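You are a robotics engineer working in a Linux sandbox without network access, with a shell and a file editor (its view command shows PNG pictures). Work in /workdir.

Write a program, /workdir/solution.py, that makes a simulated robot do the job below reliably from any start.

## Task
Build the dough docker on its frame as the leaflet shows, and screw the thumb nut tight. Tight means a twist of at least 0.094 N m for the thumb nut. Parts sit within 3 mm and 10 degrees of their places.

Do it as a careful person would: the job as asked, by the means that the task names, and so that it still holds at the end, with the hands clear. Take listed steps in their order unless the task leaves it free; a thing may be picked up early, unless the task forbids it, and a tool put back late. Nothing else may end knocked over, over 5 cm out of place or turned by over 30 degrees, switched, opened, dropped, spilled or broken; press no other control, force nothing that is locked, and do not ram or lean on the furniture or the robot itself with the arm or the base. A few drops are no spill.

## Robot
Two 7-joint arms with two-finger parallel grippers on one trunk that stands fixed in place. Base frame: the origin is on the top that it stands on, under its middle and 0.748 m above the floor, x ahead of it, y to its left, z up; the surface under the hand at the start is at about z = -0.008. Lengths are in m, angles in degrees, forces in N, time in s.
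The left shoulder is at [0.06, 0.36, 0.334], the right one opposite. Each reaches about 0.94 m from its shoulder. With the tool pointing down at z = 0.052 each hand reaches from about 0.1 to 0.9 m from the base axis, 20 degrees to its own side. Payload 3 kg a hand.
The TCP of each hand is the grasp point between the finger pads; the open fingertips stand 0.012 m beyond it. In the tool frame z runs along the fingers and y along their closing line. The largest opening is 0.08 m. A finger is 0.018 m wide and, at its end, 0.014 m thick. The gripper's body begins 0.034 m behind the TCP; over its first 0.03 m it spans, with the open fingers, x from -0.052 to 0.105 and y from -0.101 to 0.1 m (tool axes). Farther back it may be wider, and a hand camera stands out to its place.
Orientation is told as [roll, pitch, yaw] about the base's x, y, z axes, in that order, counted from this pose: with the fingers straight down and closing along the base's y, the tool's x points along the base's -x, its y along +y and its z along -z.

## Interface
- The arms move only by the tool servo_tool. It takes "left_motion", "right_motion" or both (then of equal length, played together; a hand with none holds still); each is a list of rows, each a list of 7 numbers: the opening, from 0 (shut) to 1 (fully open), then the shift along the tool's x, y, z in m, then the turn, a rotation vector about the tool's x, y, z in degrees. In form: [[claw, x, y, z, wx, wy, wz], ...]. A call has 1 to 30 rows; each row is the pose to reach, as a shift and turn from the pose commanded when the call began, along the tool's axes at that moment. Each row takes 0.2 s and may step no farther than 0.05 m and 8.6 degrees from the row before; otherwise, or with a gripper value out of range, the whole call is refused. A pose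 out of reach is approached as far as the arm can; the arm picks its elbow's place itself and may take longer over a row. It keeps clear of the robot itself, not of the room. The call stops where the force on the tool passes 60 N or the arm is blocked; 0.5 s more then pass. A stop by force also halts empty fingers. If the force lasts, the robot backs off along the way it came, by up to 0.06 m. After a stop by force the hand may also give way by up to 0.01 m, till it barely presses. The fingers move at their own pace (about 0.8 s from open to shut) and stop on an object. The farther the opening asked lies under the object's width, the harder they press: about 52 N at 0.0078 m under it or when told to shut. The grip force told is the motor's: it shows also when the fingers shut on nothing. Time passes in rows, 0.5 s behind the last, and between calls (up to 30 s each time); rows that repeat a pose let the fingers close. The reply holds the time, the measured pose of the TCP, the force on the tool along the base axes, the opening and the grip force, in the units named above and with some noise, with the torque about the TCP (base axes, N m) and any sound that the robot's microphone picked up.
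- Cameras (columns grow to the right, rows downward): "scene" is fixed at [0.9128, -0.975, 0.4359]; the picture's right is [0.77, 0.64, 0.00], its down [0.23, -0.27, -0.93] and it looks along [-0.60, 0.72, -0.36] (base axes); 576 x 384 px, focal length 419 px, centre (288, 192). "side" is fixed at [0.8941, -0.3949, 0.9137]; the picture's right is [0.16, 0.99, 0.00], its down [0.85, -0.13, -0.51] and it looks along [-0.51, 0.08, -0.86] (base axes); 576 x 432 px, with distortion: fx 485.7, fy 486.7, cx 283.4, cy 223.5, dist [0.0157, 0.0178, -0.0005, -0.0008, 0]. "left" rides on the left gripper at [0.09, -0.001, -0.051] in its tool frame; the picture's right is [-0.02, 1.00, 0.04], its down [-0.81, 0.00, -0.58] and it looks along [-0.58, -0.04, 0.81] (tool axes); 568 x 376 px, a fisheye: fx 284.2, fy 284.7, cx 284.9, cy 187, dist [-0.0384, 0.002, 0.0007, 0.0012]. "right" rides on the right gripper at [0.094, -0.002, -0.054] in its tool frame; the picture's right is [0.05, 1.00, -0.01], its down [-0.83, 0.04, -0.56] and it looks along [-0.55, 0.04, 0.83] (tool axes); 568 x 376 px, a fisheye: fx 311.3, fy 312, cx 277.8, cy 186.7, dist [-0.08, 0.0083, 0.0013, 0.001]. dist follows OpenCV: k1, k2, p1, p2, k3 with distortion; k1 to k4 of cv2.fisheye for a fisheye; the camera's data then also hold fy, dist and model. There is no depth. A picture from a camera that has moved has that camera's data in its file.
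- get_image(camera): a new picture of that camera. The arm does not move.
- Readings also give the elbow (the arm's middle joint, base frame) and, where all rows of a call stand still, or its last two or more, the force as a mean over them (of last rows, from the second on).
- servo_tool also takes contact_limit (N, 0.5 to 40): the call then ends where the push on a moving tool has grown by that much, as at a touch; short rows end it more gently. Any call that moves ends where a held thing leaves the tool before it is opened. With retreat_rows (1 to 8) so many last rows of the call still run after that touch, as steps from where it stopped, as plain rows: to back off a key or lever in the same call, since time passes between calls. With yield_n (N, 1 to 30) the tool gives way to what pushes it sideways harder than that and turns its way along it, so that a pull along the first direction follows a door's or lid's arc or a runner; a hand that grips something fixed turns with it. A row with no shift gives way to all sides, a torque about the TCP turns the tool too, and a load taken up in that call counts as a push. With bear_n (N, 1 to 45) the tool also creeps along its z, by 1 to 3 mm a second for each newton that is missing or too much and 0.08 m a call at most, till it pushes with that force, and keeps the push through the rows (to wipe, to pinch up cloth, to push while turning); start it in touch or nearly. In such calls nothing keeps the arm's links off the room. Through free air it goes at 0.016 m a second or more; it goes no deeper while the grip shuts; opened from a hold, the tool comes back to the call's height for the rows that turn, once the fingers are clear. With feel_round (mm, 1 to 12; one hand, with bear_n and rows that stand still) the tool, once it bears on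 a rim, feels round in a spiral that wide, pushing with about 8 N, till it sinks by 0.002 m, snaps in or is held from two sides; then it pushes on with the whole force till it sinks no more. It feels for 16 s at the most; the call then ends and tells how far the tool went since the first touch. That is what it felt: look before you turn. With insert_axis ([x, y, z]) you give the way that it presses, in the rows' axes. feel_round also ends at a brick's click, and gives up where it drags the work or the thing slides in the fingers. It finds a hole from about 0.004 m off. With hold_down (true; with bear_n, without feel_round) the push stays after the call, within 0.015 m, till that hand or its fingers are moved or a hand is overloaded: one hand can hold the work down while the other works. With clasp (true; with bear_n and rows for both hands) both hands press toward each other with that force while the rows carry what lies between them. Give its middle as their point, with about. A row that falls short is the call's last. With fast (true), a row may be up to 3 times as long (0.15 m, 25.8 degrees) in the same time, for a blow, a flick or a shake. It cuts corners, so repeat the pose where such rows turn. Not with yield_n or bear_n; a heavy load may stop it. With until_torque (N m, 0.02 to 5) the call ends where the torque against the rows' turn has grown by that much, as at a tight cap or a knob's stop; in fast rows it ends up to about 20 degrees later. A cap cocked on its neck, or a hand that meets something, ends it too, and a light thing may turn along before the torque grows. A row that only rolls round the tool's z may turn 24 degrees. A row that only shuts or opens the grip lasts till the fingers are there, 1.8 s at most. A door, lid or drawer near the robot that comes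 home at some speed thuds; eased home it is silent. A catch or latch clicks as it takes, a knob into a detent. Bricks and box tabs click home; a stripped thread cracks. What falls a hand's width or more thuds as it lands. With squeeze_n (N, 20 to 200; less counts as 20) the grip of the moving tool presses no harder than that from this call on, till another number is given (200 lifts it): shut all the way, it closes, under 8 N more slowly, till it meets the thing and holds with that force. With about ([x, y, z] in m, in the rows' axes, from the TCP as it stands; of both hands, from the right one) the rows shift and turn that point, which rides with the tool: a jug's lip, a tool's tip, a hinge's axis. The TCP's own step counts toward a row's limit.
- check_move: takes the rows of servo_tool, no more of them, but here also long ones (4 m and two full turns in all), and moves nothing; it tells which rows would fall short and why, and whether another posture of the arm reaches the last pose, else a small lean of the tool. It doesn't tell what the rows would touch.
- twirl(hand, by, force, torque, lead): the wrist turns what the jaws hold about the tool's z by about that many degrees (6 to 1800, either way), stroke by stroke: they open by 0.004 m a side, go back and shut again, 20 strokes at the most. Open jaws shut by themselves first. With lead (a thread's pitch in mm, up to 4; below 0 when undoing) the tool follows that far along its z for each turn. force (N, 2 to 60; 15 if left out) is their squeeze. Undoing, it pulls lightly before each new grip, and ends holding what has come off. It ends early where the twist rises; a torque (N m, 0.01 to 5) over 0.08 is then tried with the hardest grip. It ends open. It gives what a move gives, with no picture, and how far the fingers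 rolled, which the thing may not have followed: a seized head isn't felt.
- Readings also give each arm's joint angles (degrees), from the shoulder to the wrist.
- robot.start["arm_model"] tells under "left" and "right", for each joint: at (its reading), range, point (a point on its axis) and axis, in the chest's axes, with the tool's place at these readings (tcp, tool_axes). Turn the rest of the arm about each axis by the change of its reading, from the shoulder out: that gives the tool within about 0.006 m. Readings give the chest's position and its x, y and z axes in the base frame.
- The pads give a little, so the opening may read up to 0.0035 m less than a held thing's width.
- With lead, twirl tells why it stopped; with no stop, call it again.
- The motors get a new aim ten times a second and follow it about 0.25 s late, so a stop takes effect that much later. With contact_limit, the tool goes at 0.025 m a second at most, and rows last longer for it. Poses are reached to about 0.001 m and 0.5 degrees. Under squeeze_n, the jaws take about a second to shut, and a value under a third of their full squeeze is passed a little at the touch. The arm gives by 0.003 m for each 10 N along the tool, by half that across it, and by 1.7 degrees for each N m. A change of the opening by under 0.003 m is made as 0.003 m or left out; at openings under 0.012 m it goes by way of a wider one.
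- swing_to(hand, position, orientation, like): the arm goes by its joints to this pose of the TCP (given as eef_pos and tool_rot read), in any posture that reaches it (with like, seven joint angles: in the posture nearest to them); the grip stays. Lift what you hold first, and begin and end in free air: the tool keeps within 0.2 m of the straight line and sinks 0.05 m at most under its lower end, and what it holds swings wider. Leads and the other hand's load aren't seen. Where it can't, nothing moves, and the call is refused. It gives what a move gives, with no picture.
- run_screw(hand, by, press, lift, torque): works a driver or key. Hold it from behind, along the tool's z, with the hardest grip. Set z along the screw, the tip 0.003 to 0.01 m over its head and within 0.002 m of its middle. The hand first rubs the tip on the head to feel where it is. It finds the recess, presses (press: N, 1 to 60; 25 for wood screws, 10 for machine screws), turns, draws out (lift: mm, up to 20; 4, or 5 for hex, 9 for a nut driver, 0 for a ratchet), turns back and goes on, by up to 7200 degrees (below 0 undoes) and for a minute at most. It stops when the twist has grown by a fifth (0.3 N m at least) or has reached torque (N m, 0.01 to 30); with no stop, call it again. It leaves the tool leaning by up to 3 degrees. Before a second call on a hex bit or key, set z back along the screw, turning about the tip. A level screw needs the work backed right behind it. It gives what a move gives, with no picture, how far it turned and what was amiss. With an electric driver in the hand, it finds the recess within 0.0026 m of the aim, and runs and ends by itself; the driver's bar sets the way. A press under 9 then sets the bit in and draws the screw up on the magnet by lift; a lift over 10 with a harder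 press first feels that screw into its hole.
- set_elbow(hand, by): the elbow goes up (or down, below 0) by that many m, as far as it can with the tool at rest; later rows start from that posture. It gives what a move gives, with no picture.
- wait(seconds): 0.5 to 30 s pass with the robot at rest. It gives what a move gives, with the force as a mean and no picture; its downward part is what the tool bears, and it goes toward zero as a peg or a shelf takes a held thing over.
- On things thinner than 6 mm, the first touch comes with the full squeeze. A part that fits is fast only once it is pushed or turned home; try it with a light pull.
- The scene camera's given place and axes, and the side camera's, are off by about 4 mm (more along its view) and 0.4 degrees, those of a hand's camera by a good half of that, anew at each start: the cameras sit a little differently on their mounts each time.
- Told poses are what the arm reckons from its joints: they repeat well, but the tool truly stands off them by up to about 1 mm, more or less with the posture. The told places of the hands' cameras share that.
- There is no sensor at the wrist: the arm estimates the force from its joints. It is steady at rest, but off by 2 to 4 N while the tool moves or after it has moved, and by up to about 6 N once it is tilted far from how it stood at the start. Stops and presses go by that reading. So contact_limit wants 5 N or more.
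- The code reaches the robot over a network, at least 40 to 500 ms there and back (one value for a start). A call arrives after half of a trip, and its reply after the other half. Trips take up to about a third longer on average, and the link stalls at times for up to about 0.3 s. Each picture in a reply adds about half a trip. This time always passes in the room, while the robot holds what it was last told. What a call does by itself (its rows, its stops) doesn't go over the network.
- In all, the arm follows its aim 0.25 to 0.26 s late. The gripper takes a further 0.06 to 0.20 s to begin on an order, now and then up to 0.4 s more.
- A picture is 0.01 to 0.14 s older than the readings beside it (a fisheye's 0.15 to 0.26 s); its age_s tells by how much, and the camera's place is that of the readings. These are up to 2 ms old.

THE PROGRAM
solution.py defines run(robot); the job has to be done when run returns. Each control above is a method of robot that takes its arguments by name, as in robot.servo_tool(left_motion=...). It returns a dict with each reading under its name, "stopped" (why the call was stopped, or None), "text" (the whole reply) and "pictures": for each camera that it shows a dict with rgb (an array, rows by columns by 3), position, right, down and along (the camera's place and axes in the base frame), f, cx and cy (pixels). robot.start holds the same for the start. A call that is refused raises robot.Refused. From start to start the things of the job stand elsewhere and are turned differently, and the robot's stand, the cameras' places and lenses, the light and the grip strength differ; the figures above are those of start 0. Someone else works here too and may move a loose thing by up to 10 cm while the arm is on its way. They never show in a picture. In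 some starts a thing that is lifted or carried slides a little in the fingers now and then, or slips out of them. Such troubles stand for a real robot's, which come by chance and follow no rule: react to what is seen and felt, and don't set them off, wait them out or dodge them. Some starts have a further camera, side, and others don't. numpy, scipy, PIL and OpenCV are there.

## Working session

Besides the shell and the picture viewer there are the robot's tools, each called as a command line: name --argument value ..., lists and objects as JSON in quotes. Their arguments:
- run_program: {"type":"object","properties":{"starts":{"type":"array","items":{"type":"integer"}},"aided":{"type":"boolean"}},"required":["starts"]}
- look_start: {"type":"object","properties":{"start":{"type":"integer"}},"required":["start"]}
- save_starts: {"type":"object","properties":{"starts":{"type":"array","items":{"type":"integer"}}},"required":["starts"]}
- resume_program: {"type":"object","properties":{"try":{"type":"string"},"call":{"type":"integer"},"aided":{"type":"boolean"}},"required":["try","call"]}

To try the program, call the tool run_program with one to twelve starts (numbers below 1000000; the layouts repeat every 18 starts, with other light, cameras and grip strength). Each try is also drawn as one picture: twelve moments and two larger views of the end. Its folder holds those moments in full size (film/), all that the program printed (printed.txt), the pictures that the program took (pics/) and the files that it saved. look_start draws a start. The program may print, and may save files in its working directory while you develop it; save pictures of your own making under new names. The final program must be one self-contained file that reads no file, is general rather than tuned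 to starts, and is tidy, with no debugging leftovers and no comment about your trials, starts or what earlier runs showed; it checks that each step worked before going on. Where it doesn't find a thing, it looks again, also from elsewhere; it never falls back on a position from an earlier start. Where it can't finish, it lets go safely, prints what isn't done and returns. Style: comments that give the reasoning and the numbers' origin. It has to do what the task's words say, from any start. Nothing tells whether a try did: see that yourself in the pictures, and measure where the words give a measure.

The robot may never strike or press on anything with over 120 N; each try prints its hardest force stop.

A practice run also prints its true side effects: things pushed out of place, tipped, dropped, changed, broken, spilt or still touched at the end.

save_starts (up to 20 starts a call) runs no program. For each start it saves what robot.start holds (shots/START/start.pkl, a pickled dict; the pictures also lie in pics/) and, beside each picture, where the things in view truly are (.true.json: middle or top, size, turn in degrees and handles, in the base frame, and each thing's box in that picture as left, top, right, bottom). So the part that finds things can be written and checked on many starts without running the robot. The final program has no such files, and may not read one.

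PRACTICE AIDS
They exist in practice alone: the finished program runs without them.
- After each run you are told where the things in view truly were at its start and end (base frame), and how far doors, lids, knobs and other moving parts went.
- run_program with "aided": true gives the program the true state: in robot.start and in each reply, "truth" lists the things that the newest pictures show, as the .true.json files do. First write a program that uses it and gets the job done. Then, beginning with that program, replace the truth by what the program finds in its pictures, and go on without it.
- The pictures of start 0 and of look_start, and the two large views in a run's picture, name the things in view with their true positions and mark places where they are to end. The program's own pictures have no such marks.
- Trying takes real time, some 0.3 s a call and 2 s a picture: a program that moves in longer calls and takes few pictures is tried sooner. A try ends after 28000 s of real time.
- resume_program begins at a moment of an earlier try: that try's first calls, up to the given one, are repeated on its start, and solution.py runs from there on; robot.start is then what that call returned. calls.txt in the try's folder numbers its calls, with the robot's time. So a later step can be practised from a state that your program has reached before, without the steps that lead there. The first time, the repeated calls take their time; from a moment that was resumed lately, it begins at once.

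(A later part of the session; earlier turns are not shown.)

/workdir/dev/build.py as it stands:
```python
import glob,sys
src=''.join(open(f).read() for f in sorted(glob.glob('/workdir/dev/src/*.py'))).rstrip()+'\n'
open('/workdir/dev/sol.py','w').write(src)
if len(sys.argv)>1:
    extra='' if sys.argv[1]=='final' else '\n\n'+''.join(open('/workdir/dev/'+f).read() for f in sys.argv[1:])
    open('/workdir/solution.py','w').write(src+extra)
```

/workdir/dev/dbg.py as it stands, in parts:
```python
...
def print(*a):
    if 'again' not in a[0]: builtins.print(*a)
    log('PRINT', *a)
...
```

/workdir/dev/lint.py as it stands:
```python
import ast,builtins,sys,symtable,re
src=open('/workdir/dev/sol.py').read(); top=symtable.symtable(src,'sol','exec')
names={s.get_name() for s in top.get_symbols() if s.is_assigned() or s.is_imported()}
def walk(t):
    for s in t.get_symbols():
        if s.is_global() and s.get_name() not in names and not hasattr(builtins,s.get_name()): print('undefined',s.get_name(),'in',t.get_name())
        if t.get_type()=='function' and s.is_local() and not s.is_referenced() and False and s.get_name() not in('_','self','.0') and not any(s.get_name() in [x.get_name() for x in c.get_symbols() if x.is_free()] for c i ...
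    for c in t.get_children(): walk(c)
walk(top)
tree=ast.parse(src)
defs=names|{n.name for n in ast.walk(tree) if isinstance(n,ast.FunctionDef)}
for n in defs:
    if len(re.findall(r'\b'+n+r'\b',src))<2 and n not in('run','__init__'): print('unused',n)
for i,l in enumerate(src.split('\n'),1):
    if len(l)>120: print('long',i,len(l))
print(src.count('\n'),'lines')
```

run_program --starts '[431,434,428,430,433]' --aided true

```text
start 431: the program ran to its end; ended at 569 s after 222 calls; force stops 0; side effects: none; picture: runs/045_start431/film.png
truly, at the start (base frame, m): end bush middle [0.595, -0.143, -0.002], turned 83.0 degrees; spiked disc middle [0.217, 0.017, 0.0], turned -38.0 degrees; spacer middle [0.44, -0.44, -0.001], turned -106.0 degrees; spiked disc middle [0.351, -0.105, 0.0], turned 17.0 degrees; spacer middle [0.646, -0.39, -0.001], turned 107.0 degrees; spiked disc middle [0.146, -0.106, 0.0], turned 116.0 degrees; spacer middle [0.427, -0.138, -0.001], turned 108.0 degrees; spiked disc middle [0.462, -0.055, 0.0], turned 149.0 degrees; spacer middle [0.473, -0.401, -0.001], turned 38.0 degrees; spiked disc middle [0.317, -0.26, 0.0], turned -135.0 degrees; spacer middle [0.707, -0.296, -0.001], turned -99.0 degrees; spiked disc middle [0.194, -0.349, 0.0], turned -124.0 degrees; end bush middle [0.558, -0.324, -0.002], turned -132.0 degrees; thumb nut middle [0.563, -0.195, 0.005], turned -3.0 degrees; leaflet middle [0.664, 0.037, 0.119], turned -48.0 degrees; docker frame middle [0.463, -0.223, 0.09], turned -39.0 degrees
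truly, at the end (base frame, m): end bush middle [0.387, -0.162, 0.033], turned 127.0 degrees; spiked disc middle [0.217, 0.017, 0.0], turned -38.0 degrees; spacer middle [0.44, -0.44, -0.001], turned -106.0 degrees; spiked disc middle [0.317, -0.105, 0.0], turned 21.0 degrees; spacer middle [0.646, -0.39, -0.001], turned 107.0 degrees; spiked disc middle [0.146, -0.106, 0.0], turned 116.0 degrees; spacer middle [0.369, -0.039, -0.001], turned 108.0 degrees; spiked disc middle [0.462, -0.055, 0.0], turned 149.0 degrees; spacer middle [0.473, -0.401, -0.001], turned 38.0 degrees; spiked disc middle [0.317, -0.26, 0.0], turned -135.0 degrees; spacer middle [0.707, -0.296, -0.001], turned -99.0 degrees; spiked disc middle [0.194, -0.349, 0.0], turned -124.0 degrees; end bush middle [0.558, -0.324, -0.002], turned -132.0 degrees; thumb nut middle [0.388, -0.16, 0.174], turned -164.0 degrees
All parts are on the axle, and the thumb nut is tight.

start 434: the program ran to its end; ended at 429 s after 167 calls; force stops 0; side effects: none; picture: runs/045_start434/film.png
truly, at the start (base frame, m): end bush middle [0.329, -0.065, 0.001], turned -99.0 degrees; spiked disc middle [0.273, -0.19, 0.002], turned -95.0 degrees; spacer middle [0.455, -0.154, 0.002], turned 7.0 degrees; spiked disc middle [0.441, 0.189, 0.002], turned -125.0 degrees; spacer middle [0.494, -0.43, 0.002], turned -27.0 degrees; spiked disc middle [0.118, -0.063, 0.002], turned -19.0 degrees; spacer middle [0.333, -0.487, 0.002], turned -8.0 degrees; spiked disc middle [0.451, -0.035, 0.002], turned -46.0 degrees; spacer middle [0.259, -0.269, 0.002], turned 104.0 degrees; spiked disc middle [0.533, -0.264, 0.002], turned -22.0 degrees; spacer middle [0.336, -0.436, 0.002], turned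 48.0 degrees; spiked disc middle [0.265, -0.445, 0.002], turned 90.0 degrees; end bush middle [0.564, -0.155, 0.001], turned -12.0 degrees; thumb nut middle [0.517, 0.078, 0.007], turned 137.0 degrees; docker frame middle [0.399, -0.259, 0.088], turned -86.0 degrees; leaflet middle [0.715, -0.21, 0.124], turned -81.0 degrees
truly, at the end (base frame, m): end bush middle [0.393, -0.164, 0.033], turned 2.0 degrees; spiked disc middle [0.273, -0.19, 0.002], turned -95.0 degrees; spacer middle [0.504, -0.066, 0.002], turned 146.0 degrees; spiked disc middle [0.441, 0.189, 0.002], turned -125.0 degrees; spacer middle [0.494, -0.43, 0.002], turned -27.0 degrees; spiked disc middle [0.118, -0.063, 0.002], turned -19.0 degrees; spacer middle [0.333, -0.487, 0.002], turned -8.0 degrees; spiked disc middle [0.459, 0.015, 0.002], turned -44.0 degrees; spacer middle [0.259, -0.269, 0.002], turned 104.0 degrees; spiked disc middle [0.533, -0.264, 0.002], turned -22.0 degrees; spacer middle [0.336, -0.436, 0.002], turned 48.0 degrees; spiked disc middle [0.265, -0.445, 0.002], turned 90.0 degrees; end bush middle [0.564, -0.155, 0.001], turned -12.0 degrees; thumb nut middle [0.394, -0.164, 0.168], turned -77.0 degrees
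All parts are on the axle, and the thumb nut is tight.

start 428: the program ran to its end; ended at 422 s after 167 calls; force stops 0; side effects: none; picture: runs/045_start428/film.png
truly, at the start (base frame, m): end bush middle [0.209, 0.183, 0.0], turned 177.0 degrees; spiked disc middle [0.583, 0.191, 0.001], turned -86.0 degrees; spacer middle [0.521, 0.399, 0.001], turned 177.0 degrees; spiked disc middle [0.56, 0.523, 0.001], turned -1.0 degrees; spacer middle [0.643, 0.441, 0.001], turned -169.0 degrees; spiked disc middle [0.504, 0.211, 0.001], turned 127.0 degrees; spacer middle [0.441, 0.107, 0.001], turned 108.0 degrees; spiked disc middle [0.251, -0.034, 0.001], turned 42.0 degrees; spacer middle [0.238, 0.131, 0.001], turned -124.0 degrees; spiked disc middle [0.291, 0.464, 0.001], turned -73.0 degrees; spacer middle [0.292, 0.086, 0.001], turned 113.0 degrees; spiked disc middle [0.313, 0.368, 0.001], turned -60.0 degrees; end bush middle [0.066, 0.105, 0.0], turned 59.0 degrees; thumb nut middle [0.478, 0.063, 0.007], turned -80.0 degrees; leaflet middle [0.671, 0.011, 0.128], turned -142.0 degrees; docker frame middle [0.406, 0.217, 0.09], turned -136.0 degrees
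truly, at the end (base frame, m): end bush middle [0.474, 0.283, 0.034], turned -169.0 degrees; spiked disc middle [0.583, 0.191, 0.001], turned -86.0 degrees; spacer middle [0.521, 0.399, 0.001], turned 177.0 degrees; spiked disc middle [0.56, 0.523, 0.001], turned -1.0 degrees; spacer middle [0.643, 0.441, 0.001], turned -169.0 degrees; spiked disc middle [0.504, 0.211, 0.001], turned 127.0 degrees; spacer middle [0.441, 0.107, 0.001], turned 108.0 degrees; spiked disc middle [0.251, -0.034, 0.001], turned 42.0 degrees; spacer middle [0.238, 0.131, 0.001], turned -124.0 degrees; spiked disc middle [0.291, 0.464, 0.001], turned -73.0 degrees; spacer middle [0.292, 0.086, 0.001], turned 113.0 degrees; spiked disc middle [0.313, 0.368, 0.001], turned -60.0 degrees; end bush middle [0.066, 0.105, 0.0], turned 59.0 degrees; thumb nut middle [0.475, 0.281, 0.173], turned 121.0 degrees
All parts are on the axle, and the thumb nut is tight.

start 430: the program ran to its end; ended at 508 s after 171 calls; force stops 0; side effects: none; picture: runs/045_start430/film.png
truly, at the start (base frame, m): end bush middle [0.476, -0.444, -0.003], turned -35.0 degrees; spiked disc middle [0.067, -0.173, -0.001], turned 65.0 degrees; spacer middle [0.324, -0.459, -0.002], turned -139.0 degrees; spiked disc middle [0.334, 0.135, -0.001], turned -145.0 degrees; spacer middle [0.342, -0.494, -0.002], turned 33.0 degrees; spiked disc middle [0.232, -0.285, -0.001], turned 49.0 degrees; spacer middle [0.47, -0.153, -0.002], turned 106.0 degrees; spiked disc middle [0.169, -0.179, -0.001], turned -94.0 degrees; spacer middle [0.231, -0.178, -0.002], turned -126.0 degrees; spiked disc middle [0.308, -0.295, -0.001], turned -91.0 degrees; spacer middle [0.338, -0.39, -0.002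], turned -110.0 degrees; spiked disc middle [0.06, 0.083, -0.001], turned -114.0 degrees; end bush middle [0.386, -0.065, -0.003], turned -46.0 degrees; thumb nut middle [0.534, -0.207, 0.004], turned 48.0 degrees; leaflet middle [0.616, -0.033, 0.117], turned -51.0 degrees; docker frame middle [0.401, -0.23, 0.083], turned -47.0 degrees
truly, at the end (base frame, m): end bush middle [0.476, -0.444, -0.003], turned -35.0 degrees; spiked disc middle [0.067, -0.173, -0.001], turned 65.0 degrees; spacer middle [0.324, -0.459, -0.002], turned -139.0 degrees; spiked disc middle [0.334, 0.135, -0.001], turned -145.0 degrees; spacer middle [0.342, -0.494, -0.002], turned 33.0 degrees; spiked disc middle [0.232, -0.285, -0.001], turned 49.0 degrees; spacer middle [0.47, -0.153, -0.002], turned 106.0 degrees; spiked disc middle [0.169, -0.179, -0.001], turned -94.0 degrees; spacer middle [0.231, -0.178, -0.002], turned -126.0 degrees; spiked disc middle [0.308, -0.295, -0.001], turned -91.0 degrees; spacer middle [0.338, -0.39, -0.002], turned -110.0 degrees; spiked disc middle [0.06, 0.083, -0.001], turned -114.0 degrees; end bush middle [0.339, -0.162, 0.029], turned 85.0 degrees; thumb nut middle [0.34, -0.162, 0.161], turned 28.0 degrees
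All parts are on the axle, and the thumb nut is tight.

start 433: the program ran to its end; ended at 442 s after 162 calls; force stops 0; side effects: none; picture: runs/045_start433/film.png
truly, at the start (base frame, m): end bush middle [0.175, 0.117, 0.002], turned -106.0 degrees; spiked disc middle [0.725, 0.427, 0.003], turned -64.0 degrees; spacer middle [0.313, 0.014, 0.003], turned -180.0 degrees; spiked disc middle [0.519, 0.343, 0.003], turned 88.0 degrees; spacer middle [0.103, 0.168, 0.003], turned 31.0 degrees; spiked disc middle [0.53, 0.244, 0.003], turned -141.0 degrees; spacer middle [0.246, -0.014, 0.003], turned 170.0 degrees; spiked disc middle [0.661, 0.165, 0.003], turned 172.0 degrees; spacer middle [0.293, 0.332, 0.003], turned -70.0 degrees; spiked disc middle [0.466, 0.458, 0.003], turned -84.0 degrees; spacer middle [0.248, 0.248, 0.003], turned -169.0 degrees; spiked disc middle [0.316, 0.253, 0.003], turned -135.0 degrees; end bush middle [0.446, 0.07, 0.002], turned -150.0 degrees; thumb nut middle [0.579, 0.321, 0.008], turned -76.0 degrees; leaflet middle [0.525, -0.121, 0.13], turned -150.0 degrees; docker frame middle [0.337, 0.117, 0.091], turned -141.0 degrees
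truly, at the end (base frame, m): end bush middle [0.175, 0.117, 0.002], turned -106.0 degrees; spiked disc middle [0.725, 0.427, 0.003], turned -64.0 degrees; spacer middle [0.313, 0.014, 0.003], turned -180.0 degrees; spiked disc middle [0.519, 0.343, 0.003], turned 88.0 degrees; spacer middle [0.103, 0.168, 0.003], turned 31.0 degrees; spiked disc middle [0.53, 0.244, 0.003], turned -141.0 degrees; spacer middle [0.246, -0.014, 0.003], turned 170.0 degrees; spiked disc middle [0.661, 0.165, 0.003], turned 172.0 degrees; spacer middle [0.293, 0.332, 0.003], turned -70.0 degrees; spiked disc middle [0.466, 0.458, 0.003], turned -84.0 degrees; spacer middle [0.248, 0.248, 0.003], turned -169.0 degrees; spiked disc middle [0.316, 0.253, 0.003], turned -135.0 degrees; end bush middle [0.411, 0.176, 0.035], turned -31.0 degrees; thumb nut middle [0.411, 0.176, 0.173], turned 49.0 degrees
All parts are on the axle, and the thumb nut is tight.
```

```bash
cd /workdir; for s in 431 434 428 430 433; do grep -hE "twirl|TRUE depth|DRAGGED" runs/045_start$s/log.txt | sed -E 's/.*twirl.*fingers rolled:/  rolled/; s/.*nut (\[[^]]*\]).*(depth [0-9.]+ TRUE)/\1 \2/; s/stopped: the twist at the wrist rose to the//' | sed 's/frame yaw.*tilt/tilt/; s/| strokes: [0-9]*//' | tr '\n' ';'; echo;echo; done
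```

```text
  rolled 1040.0 ;[ 387.9 -161.3  167.4] depth 7.6 TRUE depth 8.0 yaw -125.0 tilt 0;  rolled 1080.0 ;[ 387.4 -163.3  163.9] depth 11.0 TRUE depth 12.0 yaw -126.0 tilt 0;  rolled 42.0  |  torque asked for;[ 388.9 -163.   164. ] depth 10.9 TRUE depth 12.0 yaw -165.0 tilt 0;[200 514] DRAGGED;[ 410.3 -180.6  163.7] depth 11.3 TRUE depth 12.0 yaw -164.0 tilt 0;  rolled 2.0  |  torque asked for;[ 388.8 -159.4  163.3] depth 11.6 TRUE depth 12.0 yaw -164.0 tilt 1;

  rolled 1020.0 ;[ 393.  -164.2  161.2] depth 7.1 TRUE depth 8.0 yaw 155.0 tilt 0;  rolled 946.0  |  torque asked for;[ 395.7 -165.4  157.5] depth 10.8 TRUE depth 12.0 yaw -79.0 tilt 1;[145 379] DRAGGED;[ 398.6 -193.5  157.8] depth 10.4 TRUE depth 12.0 yaw -79.0 tilt 1;  rolled 2.0  |  torque asked for;[ 394.3 -164.3  157.6] depth 10.7 TRUE depth 12.0 yaw -77.0 tilt 1;

  rolled 1000.0 ;[473.9 284.4 165.5] depth 7.8 TRUE depth 9.0 yaw -37.0 tilt 0;  rolled 928.0  |  torque asked for;[472.8 282.4 161.7] depth 11.6 TRUE depth 12.0 yaw 120.0 tilt 0;[144 369] DRAGGED;[452.1 264.2 162.2] depth 11.2 TRUE depth 12.0 yaw 120.0 tilt 0;  rolled 8.0  |  torque asked for;[475.3 282.1 161.7] depth 11.6 TRUE depth 12.0 yaw 121.0 tilt 1;

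  rolled 1050.0 ;[ 338.9 -161.3  155.5] depth 6.0 TRUE depth 6.0 yaw 47.0 tilt 0;  rolled 1090.0 ;[ 342.5 -163.9  152.2] depth 9.3 TRUE depth 10.0 yaw 39.0 tilt 0;  rolled 388.0  |  torque asked for;[ 341.9 -160.1  150.8] depth 10.7 TRUE depth 11.0 yaw 28.0 tilt 1;[148 448] DRAGGED;[ 361.6 -180.2  150.9] depth 10.6 TRUE depth 11.0 yaw 28.0 tilt 1;  rolled 2.0  |  torque asked for;[ 340.5 -161.4  150.9] depth 10.6 TRUE depth 11.0 yaw 28.0 tilt 0;

  rolled 1020.0 ;[410.1 177.1 167.8] depth 5.9 TRUE depth 7.0 yaw -71.0 tilt 0;  rolled 1050.0 ;[408.  176.1 164. ] depth 9.8 TRUE depth 10.0 yaw -41.0 tilt 0;  rolled 264.0  |  torque asked for;[410.5 177.1 163. ] depth 10.8 TRUE depth 11.0 yaw 48.0 tilt 0;[139 388] DRAGGED;[388.4 158.8 162.9] depth 10.9 TRUE depth 11.0 yaw 48.0 tilt 0;  rolled 2.0  |  torque asked for;[410.4 176.6 163.3] depth 10.4 TRUE depth 11.0 yaw 49.0 tilt 0;
```

```bash
cd /workdir/dev; python3 build.py final; python3 lint.py; cp -r src src_bak10; tail -12 ../solution.py
```

```text
1785 lines
        print("Not done: " + ("a part is still in the hand." if self.held else "the hand is not clear of the work."))


def run(robot):
    builder = Builder(robot)
    try:
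        builder.build()
        print("All parts are on the axle, and the thumb nut is tight.")
    except GiveUp as why:
        missing = (STACK + [NUT])[len(builder.room.stacked):]
        print(f"Not done: {why}. Still to be fitted: {', '.join(kind.name for kind in missing)}.")
    builder.stand_back()
```

run_program --starts '[436,437,438,439,440,441,442,443,444,445,446,447]'

```text
start 436: the program ran to its end; ended at 1024 s after 584 calls; force stops 0; side effects: none; picture: runs/046_start436/film.png
truly, at the start (base frame, m): end bush middle [0.451, -0.083, -0.002], turned 6.0 degrees; spiked disc middle [0.184, 0.006, -0.001], turned 31.0 degrees; spacer middle [0.547, -0.264, -0.001], turned 86.0 degrees; spiked disc middle [0.124, -0.188, -0.001], turned 106.0 degrees; spacer middle [0.713, -0.251, -0.001], turned 115.0 degrees; spiked disc middle [0.121, -0.08, -0.001], turned 76.0 degrees; spacer middle [0.262, -0.062, -0.001], turned 168.0 degrees; spiked disc middle [0.367, -0.025, -0.001], turned -29.0 degrees; spacer middle [0.194, -0.249, -0.001], turned -35.0 degrees; spiked disc middle [0.279, 0.144, -0.001], turned -33.0 degrees; spacer middle [0.568, -0.094, -0.001], turned 93.0 degrees; spiked disc middle [0.496, -0.363, -0.001], turned -66.0 degrees; end bush middle [0.489, -0.137, -0.002], turned -40.0 degrees; thumb nut middle [0.306, -0.232, 0.004], turned -21.0 degrees; docker frame middle [0.41, -0.194, 0.089], turned -49.0 degrees; leaflet middle [0.63, 0.081, 0.126], turned -48.0 degrees
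truly, at the end (base frame, m): end bush middle [0.345, -0.12, 0.032], turned 163.0 degrees; spiked disc middle [0.345, -0.12, 0.062], turned 11.0 degrees; spacer middle [0.345, -0.12, 0.114], turned 129.0 degrees; spiked disc middle [0.345, -0.121, 0.104], turned 132.0 degrees; spacer middle [0.345, -0.12, 0.135], turned 115.0 degrees; spiked disc middle [0.345, -0.12, 0.083], turned -19.0 degrees; spacer middle [0.345, -0.12, 0.051], turned 157.0 degrees; spiked disc middle [0.345, -0.12, 0.041], turned -79.0 degrees; spacer middle [0.345, -0.12, 0.072], turned 16.0 degrees; spiked disc middle [0.345, -0.12, 0.125], turned -49.0 degrees; spacer middle [0.345, -0.121, 0.093], turned 121.0 degrees; spiked disc middle [0.346, -0.12, 0.146], turned -49.0 degrees; end bush middle [0.346, -0.12, 0.155], turned -24.0 degrees; thumb nut middle [0.345, -0.12, 0.172], turned -124.0 degrees
All parts are on the axle, and the thumb nut is tight.

start 437: the program ran to its end; ended at 1282 s after 631 calls; force stops 0; side effects: none; picture: runs/046_start437/film.png
truly, at the start (base frame, m): end bush middle [0.223, 0.008, -0.004], turned 17.0 degrees; spiked disc middle [0.586, 0.461, -0.002], turned 179.0 degrees; spacer middle [0.337, 0.251, -0.003], turned 37.0 degrees; spiked disc middle [0.487, 0.392, -0.002], turned 94.0 degrees; spacer middle [0.307, 0.035, -0.003], turned 119.0 degrees; spiked disc middle [0.38, 0.358, -0.002], turned -55.0 degrees; spacer middle [0.436, 0.175, -0.003], turned 90.0 degrees; spiked disc middle [0.457, 0.08, -0.002], turned 161.0 degrees; spacer middle [0.217, 0.289, -0.003], turned 33.0 degrees; spiked disc middle [0.469, 0.491, -0.002], turned -88.0 degrees; spacer middle [0.288, 0.346, -0.003], turned -145.0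 degrees; spiked disc middle [0.186, 0.169, -0.002], turned 21.0 degrees; end bush middle [0.485, 0.183, -0.004], turned 92.0 degrees; thumb nut middle [0.388, 0.046, 0.003], turned -55.0 degrees; leaflet middle [0.565, -0.042, 0.128], turned -131.0 degrees; docker frame middle [0.321, 0.148, 0.091], turned -133.0 degrees
truly, at the end (base frame, m): end bush middle [0.389, 0.218, 0.16], turned 12.0 degrees; spiked disc middle [0.389, 0.218, 0.15], turned 165.0 degrees; spacer middle [0.389, 0.218, 0.139], turned -12.0 degrees; spiked disc middle [0.389, 0.218, 0.085], turned 76.0 degrees; spacer middle [0.389, 0.218, 0.117], turned -123.0 degrees; spiked disc middle [0.389, 0.218, 0.041], turned -45.0 degrees; spacer middle [0.388, 0.218, 0.052], turned 113.0 degrees; spiked disc middle [0.389, 0.218, 0.063], turned 136.0 degrees; spacer middle [0.389, 0.218, 0.096], turned 92.0 degrees; spiked disc middle [0.389, 0.218, 0.128], turned -104.0 degrees; spacer middle [0.389, 0.218, 0.074], turned -174.0 degrees; spiked disc middle [0.389, 0.218, 0.107], turned 106.0 degrees; end bush middle [0.388, 0.218, 0.032], turned 180.0 degrees; thumb nut middle [0.389, 0.217, 0.178], turned -45.0 degrees
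Trying again: the fingers did not close on the spacer.
Trying again: the spiked disc has slid in the fingers.
Trying again: the spacer slipped out of the fingers.
All parts are on the axle, and the thumb nut is tight.

start 438: the program ran to its end; ended at 1053 s after 552 calls; force stops 0; side effects: none; picture: runs/046_start438/film.png
truly, at the start (base frame, m): end bush middle [0.383, -0.454, -0.002], turned 99.0 degrees; spiked disc middle [0.174, 0.102, -0.001], turned 66.0 degrees; spacer middle [0.312, -0.329, -0.001], turned 130.0 degrees; spiked disc middle [0.315, -0.08, -0.001], turned -141.0 degrees; spacer middle [0.461, -0.086, -0.001], turned 135.0 degrees; spiked disc middle [0.143, -0.025, -0.001], turned -175.0 degrees; spacer middle [0.589, -0.328, -0.001], turned -135.0 degrees; spiked disc middle [0.255, -0.413, -0.001], turned -36.0 degrees; spacer middle [0.566, -0.192, -0.001], turned 76.0 degrees; spiked disc middle [0.24, -0.102, -0.001], turned 174.0 degrees; spacer middle [0.521, -0.167, -0.001], turned -31.0 degrees; spiked disc middle [0.189, -0.225, -0.001], turned -77.0 degrees; end bush middle [0.44, -0.198, -0.002], turned 1.0 degrees; thumb nut middle [0.585, -0.246, 0.005], turned -158.0 degrees; docker frame middle [0.399, -0.226, 0.09], turned -45.0 degrees; leaflet middle [0.658, -0.019, 0.127], turned -49.0 degrees
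truly, at the end (base frame, m): end bush middle [0.331, -0.157, 0.157], turned 99.0 degrees; spiked disc middle [0.331, -0.157, 0.148], turned 16.0 degrees; spacer middle [0.331, -0.157, 0.074], turned 116.0 degrees; spiked disc middle [0.331, -0.158, 0.042], turned -105.0 degrees; spacer middle [0.331, -0.157, 0.052], turned 155.0 degrees; spiked disc middle [0.331, -0.157, 0.105], turned 135.0 degrees; spacer middle [0.331, -0.157, 0.137], turned -89.0 degrees; spiked disc middle [0.331, -0.157, 0.126], turned -74.0 degrees; spacer middle [0.331, -0.157, 0.116], turned 91.0 degrees; spiked disc middle [0.331, -0.157, 0.063], turned 164.0 degrees; spacer middle [0.331, -0.157, 0.095], turned -46.0 degrees; spiked disc middle [0.331, -0.157, 0.084], turned -75.0 degrees; end bush middle [0.331, -0.157, 0.032], turned 107.0 degrees; thumb nut middle [0.332, -0.157, 0.175], turned -79.0 degrees
All parts are on the axle, and the thumb nut is tight.

start 439: the program ran to its end; ended at 1024 s after 540 calls; force stops 0; side effects: none; picture: runs/046_start439/film.png
truly, at the start (base frame, m): end bush middle [0.431, -0.022, -0.005], turned -165.0 degrees; spiked disc middle [0.239, 0.538, -0.004], turned -101.0 degrees; spacer middle [0.28, -0.037, -0.004], turned -90.0 degrees; spiked disc middle [0.261, 0.649, -0.004], turned 152.0 degrees; spacer middle [0.373, -0.056, -0.004], turned -168.0 degrees; spiked disc middle [0.271, 0.444, -0.004], turned 152.0 degrees; spacer middle [0.376, 0.059, -0.004], turned 31.0 degrees; spiked disc middle [0.505, 0.434, -0.004], turned -81.0 degrees; spacer middle [0.487, 0.176, -0.004], turned 30.0 degrees; spiked disc middle [0.526, 0.285, -0.004], turned -161.0 degrees; spacer middle [0.291, 0.07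, -0.004], turned 159.0 degrees; spiked disc middle [0.462, 0.588, -0.004], turned -171.0 degrees; end bush middle [0.332, 0.371, -0.005], turned 37.0 degrees; thumb nut middle [0.252, 0.289, 0.001], turned 9.0 degrees; docker frame middle [0.392, 0.247, 0.08], turned -96.0 degrees; leaflet middle [0.715, 0.373, 0.131], turned -97.0 degrees
truly, at the end (base frame, m): end bush middle [0.399, 0.335, 0.142], turned -163.0 degrees; spiked disc middle [0.4, 0.335, 0.113], turned -156.0 degrees; spacer middle [0.399, 0.335, 0.123], turned -89.0 degrees; spiked disc middle [0.399, 0.335, 0.133], turned 144.0 degrees; spacer middle [0.4, 0.335, 0.104], turned -123.0 degrees; spiked disc middle [0.4, 0.336, 0.074], turned 121.0 degrees; spacer middle [0.4, 0.336, 0.084], turned 32.0 degrees; spiked disc middle [0.401, 0.335, 0.055], turned -95.0 degrees; spacer middle [0.401, 0.335, 0.045], turned 134.0 degrees; spiked disc middle [0.401, 0.335, 0.035], turned 174.0 degrees; spacer middle [0.401, 0.335, 0.065], turned -167.0 degrees; spiked disc middle [0.4, 0.335, 0.094], turned 175.0 degrees; end bush middle [0.402, 0.335, 0.027], turned -97.0 degrees; thumb nut middle [0.399, 0.335, 0.158], turned -69.0 degrees
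All parts are on the axle, and the thumb nut is tight.

start 440: the program ran to its end; ended at 946 s after 508 calls; force stops 0; side effects: none; picture: runs/046_start440/film.png
truly, at the start (base frame, m): end bush middle [0.432, 0.37, 0.001], turned -96.0 degrees; spiked disc middle [0.765, 0.302, 0.003], turned 68.0 degrees; spacer middle [0.209, 0.026, 0.002], turned 125.0 degrees; spiked disc middle [0.657, 0.245, 0.003], turned -48.0 degrees; spacer middle [0.577, 0.323, 0.002], turned 161.0 degrees; spiked disc middle [0.467, 0.054, 0.003], turned 168.0 degrees; spacer middle [0.314, 0.017, 0.002], turned -97.0 degrees; spiked disc middle [0.184, 0.178, 0.003], turned 65.0 degrees; spacer middle [0.018, 0.144, 0.002], turned 124.0 degrees; spiked disc middle [0.409, 0.004, 0.003], turned 139.0 degrees; spacer middle [0.332, -0.035, 0.002], turned 68.0 degrees; spiked disc middle [0.466, 0.45, 0.003], turned 38.0 degrees; end bush middle [0.263, 0.038, 0.001], turned -10.0 degrees; thumb nut middle [0.378, 0.263, 0.008], turned -163.0 degrees; leaflet middle [0.632, -0.068, 0.131], turned -139.0 degrees; docker frame middle [0.363, 0.125, 0.086], turned -141.0 degrees
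truly, at the end (base frame, m): end bush middle [0.434, 0.182, 0.033], turned -111.0 degrees; spiked disc middle [0.435, 0.181, 0.138], turned 69.0 degrees; spacer middle [0.435, 0.181, 0.109], turned 171.0 degrees; spiked disc middle [0.435, 0.181, 0.08], turned -52.0 degrees; spacer middle [0.435, 0.181, 0.051], turned 159.0 degrees; spiked disc middle [0.435, 0.182, 0.042], turned -171.0 degrees; spacer middle [0.435, 0.181, 0.071], turned 70.0 degrees; spiked disc middle [0.435, 0.181, 0.1], turned 68.0 degrees; spacer middle [0.435, 0.181, 0.129], turned 110.0 degrees; spiked disc middle [0.435, 0.181, 0.061], turned -112.0 degrees; spacer middle [0.435, 0.181, 0.09], turned 112.0 degrees; spiked disc middle [0.435, 0.181, 0.119], turned 38.0 degrees; end bush middle [0.435, 0.181, 0.147], turned 78.0 degrees; thumb nut middle [0.435, 0.18, 0.163], turned 154.0 degrees
All parts are on the axle, and the thumb nut is tight.

start 441: the program ran to its end; ended at 966 s after 527 calls; force stops 0; side effects: none; picture: runs/046_start441/film.png
truly, at the start (base frame, m): end bush middle [0.575, -0.257, -0.005], turned -153.0 degrees; spiked disc middle [0.284, -0.108, -0.004], turned -93.0 degrees; spacer middle [0.696, -0.343, -0.004], turned 91.0 degrees; spiked disc middle [0.189, 0.024, -0.004], turned 55.0 degrees; spacer middle [0.649, -0.41, -0.004], turned 37.0 degrees; spiked disc middle [0.402, -0.112, -0.004], turned -105.0 degrees; spacer middle [0.418, -0.296, -0.004], turned 48.0 degrees; spiked disc middle [0.409, 0.031, -0.004], turned 70.0 degrees; spacer middle [0.495, -0.097, -0.004], turned 50.0 degrees; spiked disc middle [0.691, -0.56, -0.004], turned -148.0 degrees; spacer middle [0.564, -0.143, -0.004], turned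 77.0 degrees; spiked disc middle [0.285, -0.284, -0.004], turned -151.0 degrees; end bush middle [0.651, -0.343, -0.005], turned -26.0 degrees; thumb nut middle [0.457, -0.408, 0.001], turned -63.0 degrees; leaflet middle [0.738, -0.058, 0.129], turned -47.0 degrees; docker frame middle [0.5, -0.294, 0.084], turned -49.0 degrees
truly, at the end (base frame, m): end bush middle [0.438, -0.222, 0.149], turned 73.0 degrees; spiked disc middle [0.438, -0.222, 0.078], turned -126.0 degrees; spacer middle [0.438, -0.222, 0.13], turned 91.0 degrees; spiked disc middle [0.438, -0.221, 0.119], turned 42.0 degrees; spacer middle [0.438, -0.222, 0.109], turned 67.0 degrees; spiked disc middle [0.438, -0.222, 0.037], turned -108.0 degrees; spacer middle [0.438, -0.222, 0.048], turned 81.0 degrees; spiked disc middle [0.438, -0.222, 0.099], turned 78.0 degrees; spacer middle [0.438, -0.222, 0.089], turned 62.0 degrees; spiked disc middle [0.438, -0.221, 0.14], turned -138.0 degrees; spacer middle [0.439, -0.222, 0.068], turned 86.0 degrees; spiked disc middle [0.439, -0.222, 0.058], turned -18.0 degrees; end bush middle [0.438, -0.222, 0.028], turned -119.0 degrees; thumb nut middle [0.439, -0.222, 0.166], turned -140.0 degrees
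Trying again: the end bush was not seen clearly.
Trying again: the spacer is no longer where it was.
All parts are on the axle, and the thumb nut is tight.

start 442: the simulator could not run this start; take another

start 443: the program ran to its end; ended at 961 s after 515 calls; force stops 1, the hardest at 60 N; side effects: none; picture: runs/046_start443/film.png
truly, at the start (base frame, m): end bush middle [0.454, -0.474, 0.001], turned 73.0 degrees; spiked disc middle [0.571, -0.134, 0.003], turned 130.0 degrees; spacer middle [0.541, -0.059, 0.002], turned 146.0 degrees; spiked disc middle [0.349, -0.081, 0.003], turned -23.0 degrees; spacer middle [0.73, -0.339, 0.002], turned 137.0 degrees; spiked disc middle [0.645, -0.393, 0.003], turned 41.0 degrees; spacer middle [0.356, -0.203, 0.002], turned 96.0 degrees; spiked disc middle [0.631, -0.271, 0.003], turned 164.0 degrees; spacer middle [0.832, -0.297, 0.002], turned 164.0 degrees; spiked disc middle [0.52, -0.415, 0.003], turned 113.0 degrees; spacer middle [0.698, -0.183, 0.002], turned 90.0 degrees; spiked disc middle [0.237, -0.142, 0.003], turned -95.0 degrees; end bush middle [0.21, 0.029, 0.001], turned -22.0 degrees; thumb nut middle [0.458, -0.095, 0.008], turned 24.0 degrees; docker frame middle [0.5, -0.248, 0.093], turned -39.0 degrees; leaflet middle [0.688, 0.048, 0.127], turned -41.0 degrees
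truly, at the end (base frame, m): end bush middle [0.423, -0.186, 0.036], turned 119.0 degrees; spiked disc middle [0.424, -0.186, 0.066], turned 113.0 degrees; spacer middle [0.424, -0.186, 0.077], turned -169.0 degrees; spiked disc middle [0.423, -0.187, 0.045], turned -38.0 degrees; spacer middle [0.424, -0.186, 0.119], turned 137.0 degrees; spiked disc middle [0.424, -0.186, 0.15], turned 21.0 degrees; spacer middle [0.424, -0.187, 0.056], turned 100.0 degrees; spiked disc middle [0.424, -0.186, 0.108], turned 51.0 degrees; spacer middle [0.424, -0.186, 0.14], turned 164.0 degrees; spiked disc middle [0.424, -0.186, 0.129], turned 111.0 degrees; spacer middle [0.424, -0.186, 0.098], turned 90.0 degrees; spiked disc middle [0.424, -0.186, 0.087], turned -99.0 degrees; end bush middle [0.424, -0.186, 0.16], turned -23.0 degrees; thumb nut middle [0.424, -0.186, 0.177], turned -20.0 degrees
All parts are on the axle, and the thumb nut is tight.

start 444: the program ran to its end; ended at 977 s after 561 calls; force stops 0; side effects: none; picture: runs/046_start444/film.png
truly, at the start (base frame, m): end bush middle [0.253, -0.247, 0.001], turned 1.0 degrees; spiked disc middle [0.139, 0.0, 0.003], turned 120.0 degrees; spacer middle [0.558, -0.48, 0.002], turned 31.0 degrees; spiked disc middle [0.052, -0.204, 0.003], turned 55.0 degrees; spacer middle [0.535, -0.359, 0.002], turned 104.0 degrees; spiked disc middle [0.633, -0.473, 0.003], turned -177.0 degrees; spacer middle [0.474, -0.108, 0.002], turned 155.0 degrees; spiked disc middle [0.495, -0.241, 0.003], turned 13.0 degrees; spacer middle [0.416, -0.077, 0.002], turned -113.0 degrees; spiked disc middle [0.281, -0.343, 0.003], turned -21.0 degrees; spacer middle [0.318, -0.163, 0.002], turned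 -150.0 degrees; spiked disc middle [0.659, -0.38, 0.003], turned 71.0 degrees; end bush middle [0.2, -0.075, 0.001], turned 147.0 degrees; thumb nut middle [0.425, -0.181, 0.008], turned -86.0 degrees; leaflet middle [0.627, -0.02, 0.123], turned -49.0 degrees; docker frame middle [0.416, -0.311, 0.089], turned -50.0 degrees
truly, at the end (base frame, m): end bush middle [0.356, -0.24, 0.034], turned -51.0 degrees; spiked disc middle [0.356, -0.239, 0.103], turned 99.0 degrees; spacer middle [0.356, -0.239, 0.133], turned 17.0 degrees; spiked disc middle [0.356, -0.239, 0.083], turned 70.0 degrees; spacer middle [0.356, -0.239, 0.113], turned 1.0 degrees; spiked disc middle [0.356, -0.239, 0.143], turned -168.0 degrees; spacer middle [0.356, -0.239, 0.093], turned 158.0 degrees; spiked disc middle [0.356, -0.239, 0.063], turned 9.0 degrees; spacer middle [0.356, -0.24, 0.073], turned -116.0 degrees; spiked disc middle [0.356, -0.239, 0.043], turned 99.0 degrees; spacer middle [0.356, -0.239, 0.053], turned -162.0 degrees; spiked disc middle [0.356, -0.239, 0.123], turned 70.0 degrees; end bush middle [0.357, -0.239, 0.153], turned 150.0 degrees; thumb nut middle [0.356, -0.239, 0.169], turned -75.0 degrees
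All parts are on the axle, and the thumb nut is tight.

start 445: the program ran to its end; ended at 1307 s after 615 calls; force stops 0; side effects: none; picture: runs/046_start445/film.png
truly, at the start (base frame, m): end bush middle [0.499, -0.382, 0.003], turned -177.0 degrees; spiked disc middle [0.307, -0.081, 0.005], turned 27.0 degrees; spacer middle [0.234, -0.382, 0.004], turned -32.0 degrees; spiked disc middle [0.225, 0.014, 0.005], turned 107.0 degrees; spacer middle [0.506, -0.552, 0.004], turned 49.0 degrees; spiked disc middle [0.228, -0.247, 0.005], turned -104.0 degrees; spacer middle [0.271, -0.449, 0.004], turned -124.0 degrees; spiked disc middle [0.483, -0.002, 0.005], turned -79.0 degrees; spacer middle [0.491, -0.451, 0.004], turned 60.0 degrees; spiked disc middle [0.435, -0.2, 0.005], turned -51.0 degrees; spacer middle [0.348, -0.516, 0.004], turned -15.0 degrees; spiked disc middle [0.42, -0.111, 0.005], turned -39.0 degrees; end bush middle [0.41, -0.41, 0.003], turned -150.0 degrees; thumb nut middle [0.451, -0.279, 0.01], turned 169.0 degrees; docker frame middle [0.353, -0.375, 0.095], turned -88.0 degrees
truly, at the end (base frame, m): end bush middle [0.353, -0.278, 0.161], turned -167.0 degrees; spiked disc middle [0.352, -0.278, 0.109], turned 33.0 degrees; spacer middle [0.351, -0.277, 0.057], turned -4.0 degrees; spiked disc middle [0.353, -0.278, 0.151], turned 93.0 degrees; spacer middle [0.352, -0.278, 0.141], turned 36.0 degrees; spiked disc middle [0.351, -0.277, 0.068], turned -178.0 degrees; spacer middle [0.351, -0.277, 0.078], turned -18.0 degrees; spiked disc middle [0.352, -0.278, 0.13], turned -87.0 degrees; spacer middle [0.352, -0.278, 0.099], turned 61.0 degrees; spiked disc middle [0.351, -0.277, 0.047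], turned -92.0 degrees; spacer middle [0.352, -0.278, 0.12], turned -43.0 degrees; spiked disc middle [0.352, -0.277, 0.088], turned -57.0 degrees; end bush middle [0.351, -0.278, 0.037], turned -120.0 degrees; thumb nut middle [0.353, -0.278, 0.178], turned -77.0 degrees
Trying again: the spiked disc is no longer where it was.
All parts are on the axle, and the thumb nut is tight.

start 446: the program ran to its end; ended at 1127 s after 553 calls; force stops 0; side effects: none; picture: runs/046_start446/film.png
truly, at the start (base frame, m): end bush middle [0.209, 0.183, 0.0], turned 177.0 degrees; spiked disc middle [0.583, 0.191, 0.001], turned -86.0 degrees; spacer middle [0.521, 0.399, 0.001], turned 177.0 degrees; spiked disc middle [0.56, 0.523, 0.001], turned -1.0 degrees; spacer middle [0.643, 0.441, 0.001], turned -169.0 degrees; spiked disc middle [0.504, 0.211, 0.001], turned 127.0 degrees; spacer middle [0.441, 0.107, 0.001], turned 108.0 degrees; spiked disc middle [0.251, -0.034, 0.001], turned 42.0 degrees; spacer middle [0.238, 0.131, 0.001], turned -124.0 degrees; spiked disc middle [0.291, 0.464, 0.001], turned -73.0 degrees; spacer middle [0.292, 0.086, 0.001], turned 113.0 degrees; spiked disc middle [0.313, 0.368, 0.001], turned -60.0 degrees; end bush middle [0.066, 0.105, 0.0], turned 59.0 degrees; thumb nut middle [0.478, 0.063, 0.007], turned -80.0 degrees; leaflet middle [0.671, 0.011, 0.128], turned -142.0 degrees; docker frame middle [0.406, 0.217, 0.09], turned -136.0 degrees
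truly, at the end (base frame, m): end bush middle [0.473, 0.282, 0.034], turned 178.0 degrees; spiked disc middle [0.474, 0.281, 0.064], turned -76.0 degrees; spacer middle [0.473, 0.281, 0.053], turned 177.0 degrees; spiked disc middle [0.474, 0.281, 0.105], turned -16.0 degrees; spacer middle [0.474, 0.281, 0.095], turned -169.0 degrees; spiked disc middle [0.473, 0.282, 0.043], turned -77.0 degrees; spacer middle [0.474, 0.281, 0.074], turned -119.0 degrees; spiked disc middle [0.474, 0.281, 0.146], turned 46.0 degrees; spacer middle [0.474, 0.281, 0.136], turned -155.0 degrees; spiked disc middle [0.474, 0.281, 0.126], turned -105.0 degrees; spacer middle [0.474, 0.281, 0.115], turned 126.0 degrees; spiked disc middle [0.474, 0.281, 0.084], turned -74.0 degrees; end bush middle [0.474, 0.281, 0.156], turned 1.0 degrees; thumb nut middle [0.474, 0.28, 0.173], turned 90.0 degrees
Trying again: the spiked disc is no longer where it was.
All parts are on the axle, and the thumb nut is tight.

start 447: the program ran to its end; ended at 1185 s after 560 calls; force stops 0; side effects: none; picture: runs/046_start447/film.png
truly, at the start (base frame, m): end bush middle [0.414, -0.494, 0.004], turned 68.0 degrees; spiked disc middle [0.109, -0.054, 0.005], turned 154.0 degrees; spacer middle [0.42, -0.319, 0.005], turned 154.0 degrees; spiked disc middle [0.476, -0.196, 0.005], turned -58.0 degrees; spacer middle [0.167, -0.202, 0.005], turned -94.0 degrees; spiked disc middle [0.336, -0.267, 0.005], turned 18.0 degrees; spacer middle [0.272, -0.434, 0.005], turned 111.0 degrees; spiked disc middle [0.446, -0.094, 0.005], turned -166.0 degrees; spacer middle [0.618, -0.198, 0.005], turned 81.0 degrees; spiked disc middle [0.637, -0.4, 0.005], turned -72.0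 degrees; spacer middle [0.264, -0.279, 0.005], turned -72.0 degrees; spiked disc middle [0.217, -0.132, 0.005], turned 37.0 degrees; end bush middle [0.596, -0.305, 0.004], turned 72.0 degrees; thumb nut middle [0.412, -0.371, 0.01], turned -19.0 degrees; leaflet middle [0.617, 0.028, 0.13], turned -45.0 degrees; docker frame middle [0.454, -0.261, 0.09], turned -46.0 degrees
truly, at the end (base frame, m): end bush middle [0.391, -0.193, 0.153], turned 80.0 degrees; spiked disc middle [0.391, -0.194, 0.124], turned 162.0 degrees; spacer middle [0.39, -0.194, 0.055], turned 153.0 degrees; spiked disc middle [0.39, -0.194, 0.045], turned 165.0 degrees; spacer middle [0.391, -0.195, 0.094], turned -74.0 degrees; spiked disc middle [0.39, -0.194, 0.065], turned 164.0 degrees; spacer middle [0.391, -0.194, 0.134], turned 136.0 degrees; spiked disc middle [0.39, -0.194, 0.084], turned -135.0 degrees; spacer middle [0.39, -0.194, 0.114], turned 82.0 degrees; spiked disc middle [0.391, -0.194, 0.144], turned -80.0 degrees; spacer middle [0.39, -0.194, 0.075], turned -52.0 degrees; spiked disc middle [0.39, -0.194, 0.104], turned 15.0 degrees; end bush middle [0.39, -0.195, 0.036], turned -11.0 degrees; thumb nut middle [0.391, -0.193, 0.169], turned -13.0 degrees
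All parts are on the axle, and the thumb nut is tight.
```

```bash
cd /workdir/runs; ls 046_start442 2>&1 | head; tail -3 046_start442/calls.txt; grep -vE "s (servo_tool|get_image|check_move|swing_to)$" 046_start443/calls.txt; sed -n '465,515p' 046_start443/calls.txt | tr '\n' ';'; echo; echo; sed -n '1,60p' 046_start443/calls.txt | tr '\n' ';'; ls 046_start443/film
```

```text
pics
printed.txt
solution.py
468 796.0 s twirl
480 884.4 s twirl
491 915.7 s twirl
503 945.0 s twirl
465 720.1 s servo_tool;466 723.4 s servo_tool;467 725.4 s servo_tool;468 796.0 s twirl;469 797.3 s servo_tool;470 801.9 s servo_tool;471 802.0 s check_move;472 803.1 s servo_tool;473 803.7 s get_image;474 805.0 s servo_tool;475 805.5 s get_image;476 807.8 s servo_tool;477 810.3 s servo_tool;478 811.6 s servo_tool;479 813.2 s servo_tool;480 884.4 s twirl;481 885.8 s servo_tool;482 890.5 s servo_tool;483 890.6 s check_move;484 891.7 s servo_tool;485 892.2 s get_image;486 893.5 s servo_tool;487 894.0 s get_image;488 896.3 s servo_tool;489 899.0 s servo_tool;490 900.0 s servo_tool;491 915.7 s twirl;492 917.1 s servo_tool;493 920.0 s servo_tool;494 920.2 s check_move;495 921.2 s servo_tool;496 921.8 s get_image;497 923.1 s servo_tool;498 923.6 s get_image;499 926.1 s servo_tool;500 928.7 s servo_tool;501 930.0 s servo_tool;502 932.0 s servo_tool;503 945.0 s twirl;504 946.5 s servo_tool;505 947.7 s servo_tool;506 947.9 s check_move;507 949.0 s servo_tool;508 949.5 s get_image;509 950.8 s servo_tool;510 951.3 s get_image;511 952.7 s check_move;512 955.3 s servo_tool;513 958.0 s servo_tool;514 960.1 s swing_to;515 961.2 s servo_tool;

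1 0.1 s get_image;2 0.4 s get_image;3 1.0 s get_image;4 2.9 s servo_tool;5 4.5 s servo_tool;6 5.0 s get_image;7 8.0 s servo_tool;8 8.5 s get_image;9 11.4 s servo_tool;10 12.9 s swing_to;11 13.4 s get_image;12 16.3 s servo_tool;13 16.8 s get_image;14 19.1 s get_image;15 20.2 s servo_tool;16 23.9 s servo_tool;17 25.3 s swing_to;18 25.8 s get_image;19 28.7 s servo_tool;20 29.2 s get_image;21 32.1 s servo_tool;22 33.9 s swing_to;23 34.4 s get_image;24 37.3 s servo_tool;25 38.6 s swing_to;26 39.1 s get_image;27 46.4 s check_move;28 48.7 s servo_tool;29 50.7 s servo_tool;30 52.8 s servo_tool;31 54.0 s swing_to;32 55.0 s servo_tool;33 55.2 s check_move;34 57.6 s servo_tool;35 59.9 s servo_tool;36 61.6 s swing_to;37 62.7 s servo_tool;38 63.2 s get_image;39 63.6 s check_move;40 65.1 s servo_tool;41 65.6 s get_image;42 65.9 s check_move;43 67.3 s servo_tool;44 67.8 s get_image;45 79.0 s check_move;46 81.2 s servo_tool;47 82.6 s swing_to;48 84.3 s servo_tool;49 87.3 s servo_tool;50 91.0 s servo_tool;51 92.3 s servo_tool;52 92.5 s check_move;53 93.5 s servo_tool;54 96.6 s servo_tool;55 100.3 s servo_tool;56 101.6 s servo_tool;57 102.2 s check_move;58 104.8 s servo_tool;59 107.3 s servo_tool;60 108.3 s servo_tool;00_0s.png
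01_32s.png
02_79s.png
03_102s.png
04_146s.png
05_205s.png
06_286s.png
07_395s.png
08_545s.png
09_639s.png
10_796s.png
11_961s.pngtail: cannot open '046_start442/calls.txt' for reading: No such file or directory
```

View /workdir/runs/046_start443/film.png

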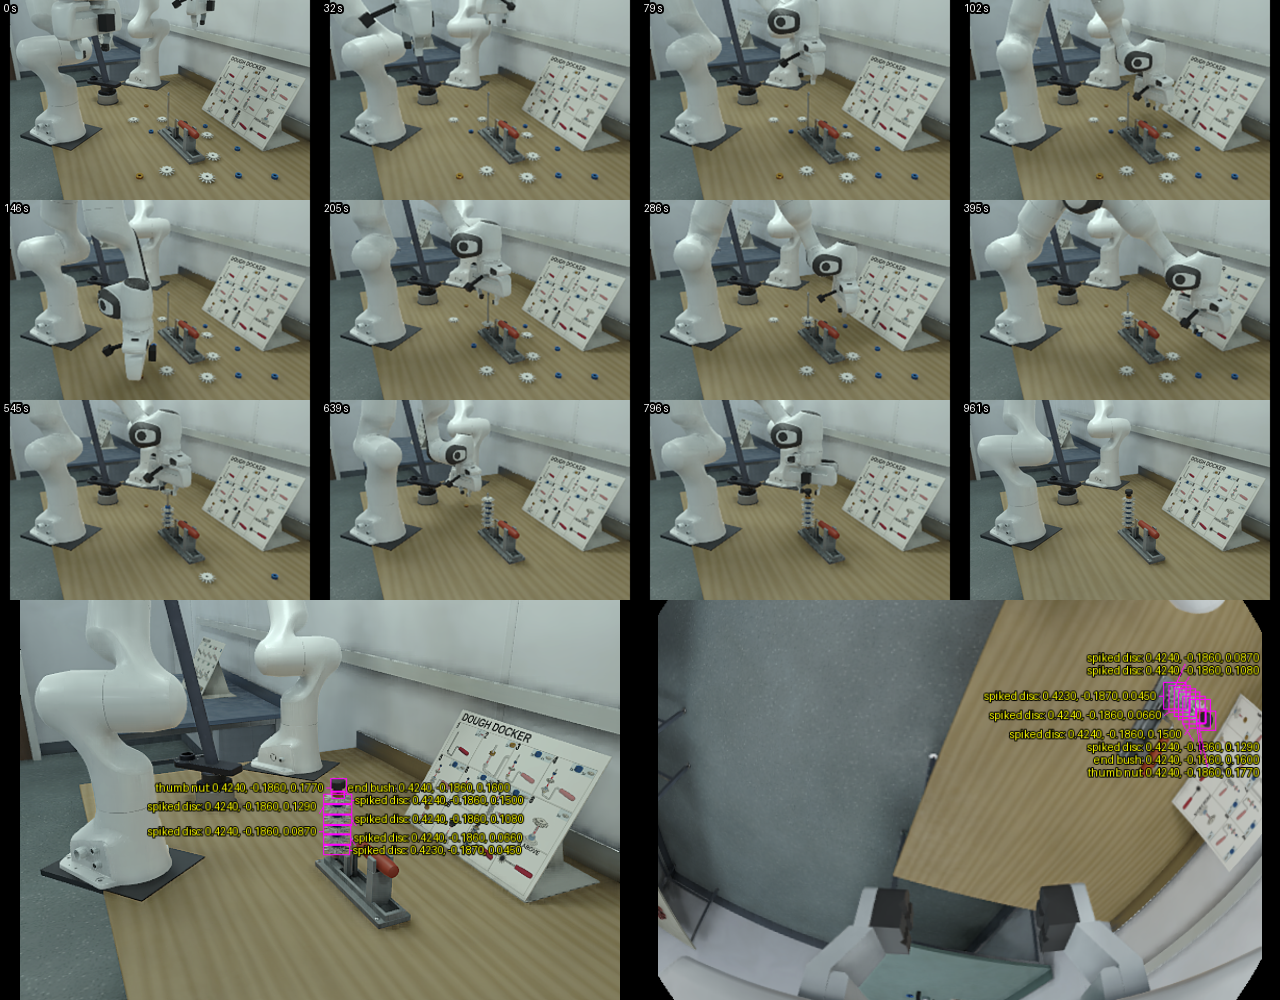

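```bash
cd /workdir; grep -B1 twirl runs/039_start425/calls.txt | tr '\n' ';'; echo; cat runs/046_start442/printed.txt | tail -5; ls runs/046_start442/pics | tail -2; cat > solution.py <<'E'
def run(robot):
    print("\n".join(l for l in robot.start["text"].split("\n") if not l.startswith(("left", "chest"))))
E
```

```text
464 692.6 s servo_tool;465 759.9 s twirl;--;475 774.5 s servo_tool;476 840.6 s twirl;--;486 855.3 s servo_tool;487 871.0 s twirl;--;498 887.3 s servo_tool;499 899.6 s twirl;
Trying again: the spiked disc slipped out of the fingers.
Trying again: the spiked disc is no longer where it was.
Trying again: the spiked disc has slid in the fingers.
Trying again: the end bush slipped out of the fingers.
Trying again: no hand can get at the spiked disc.
807_right.json
807_right.png
```

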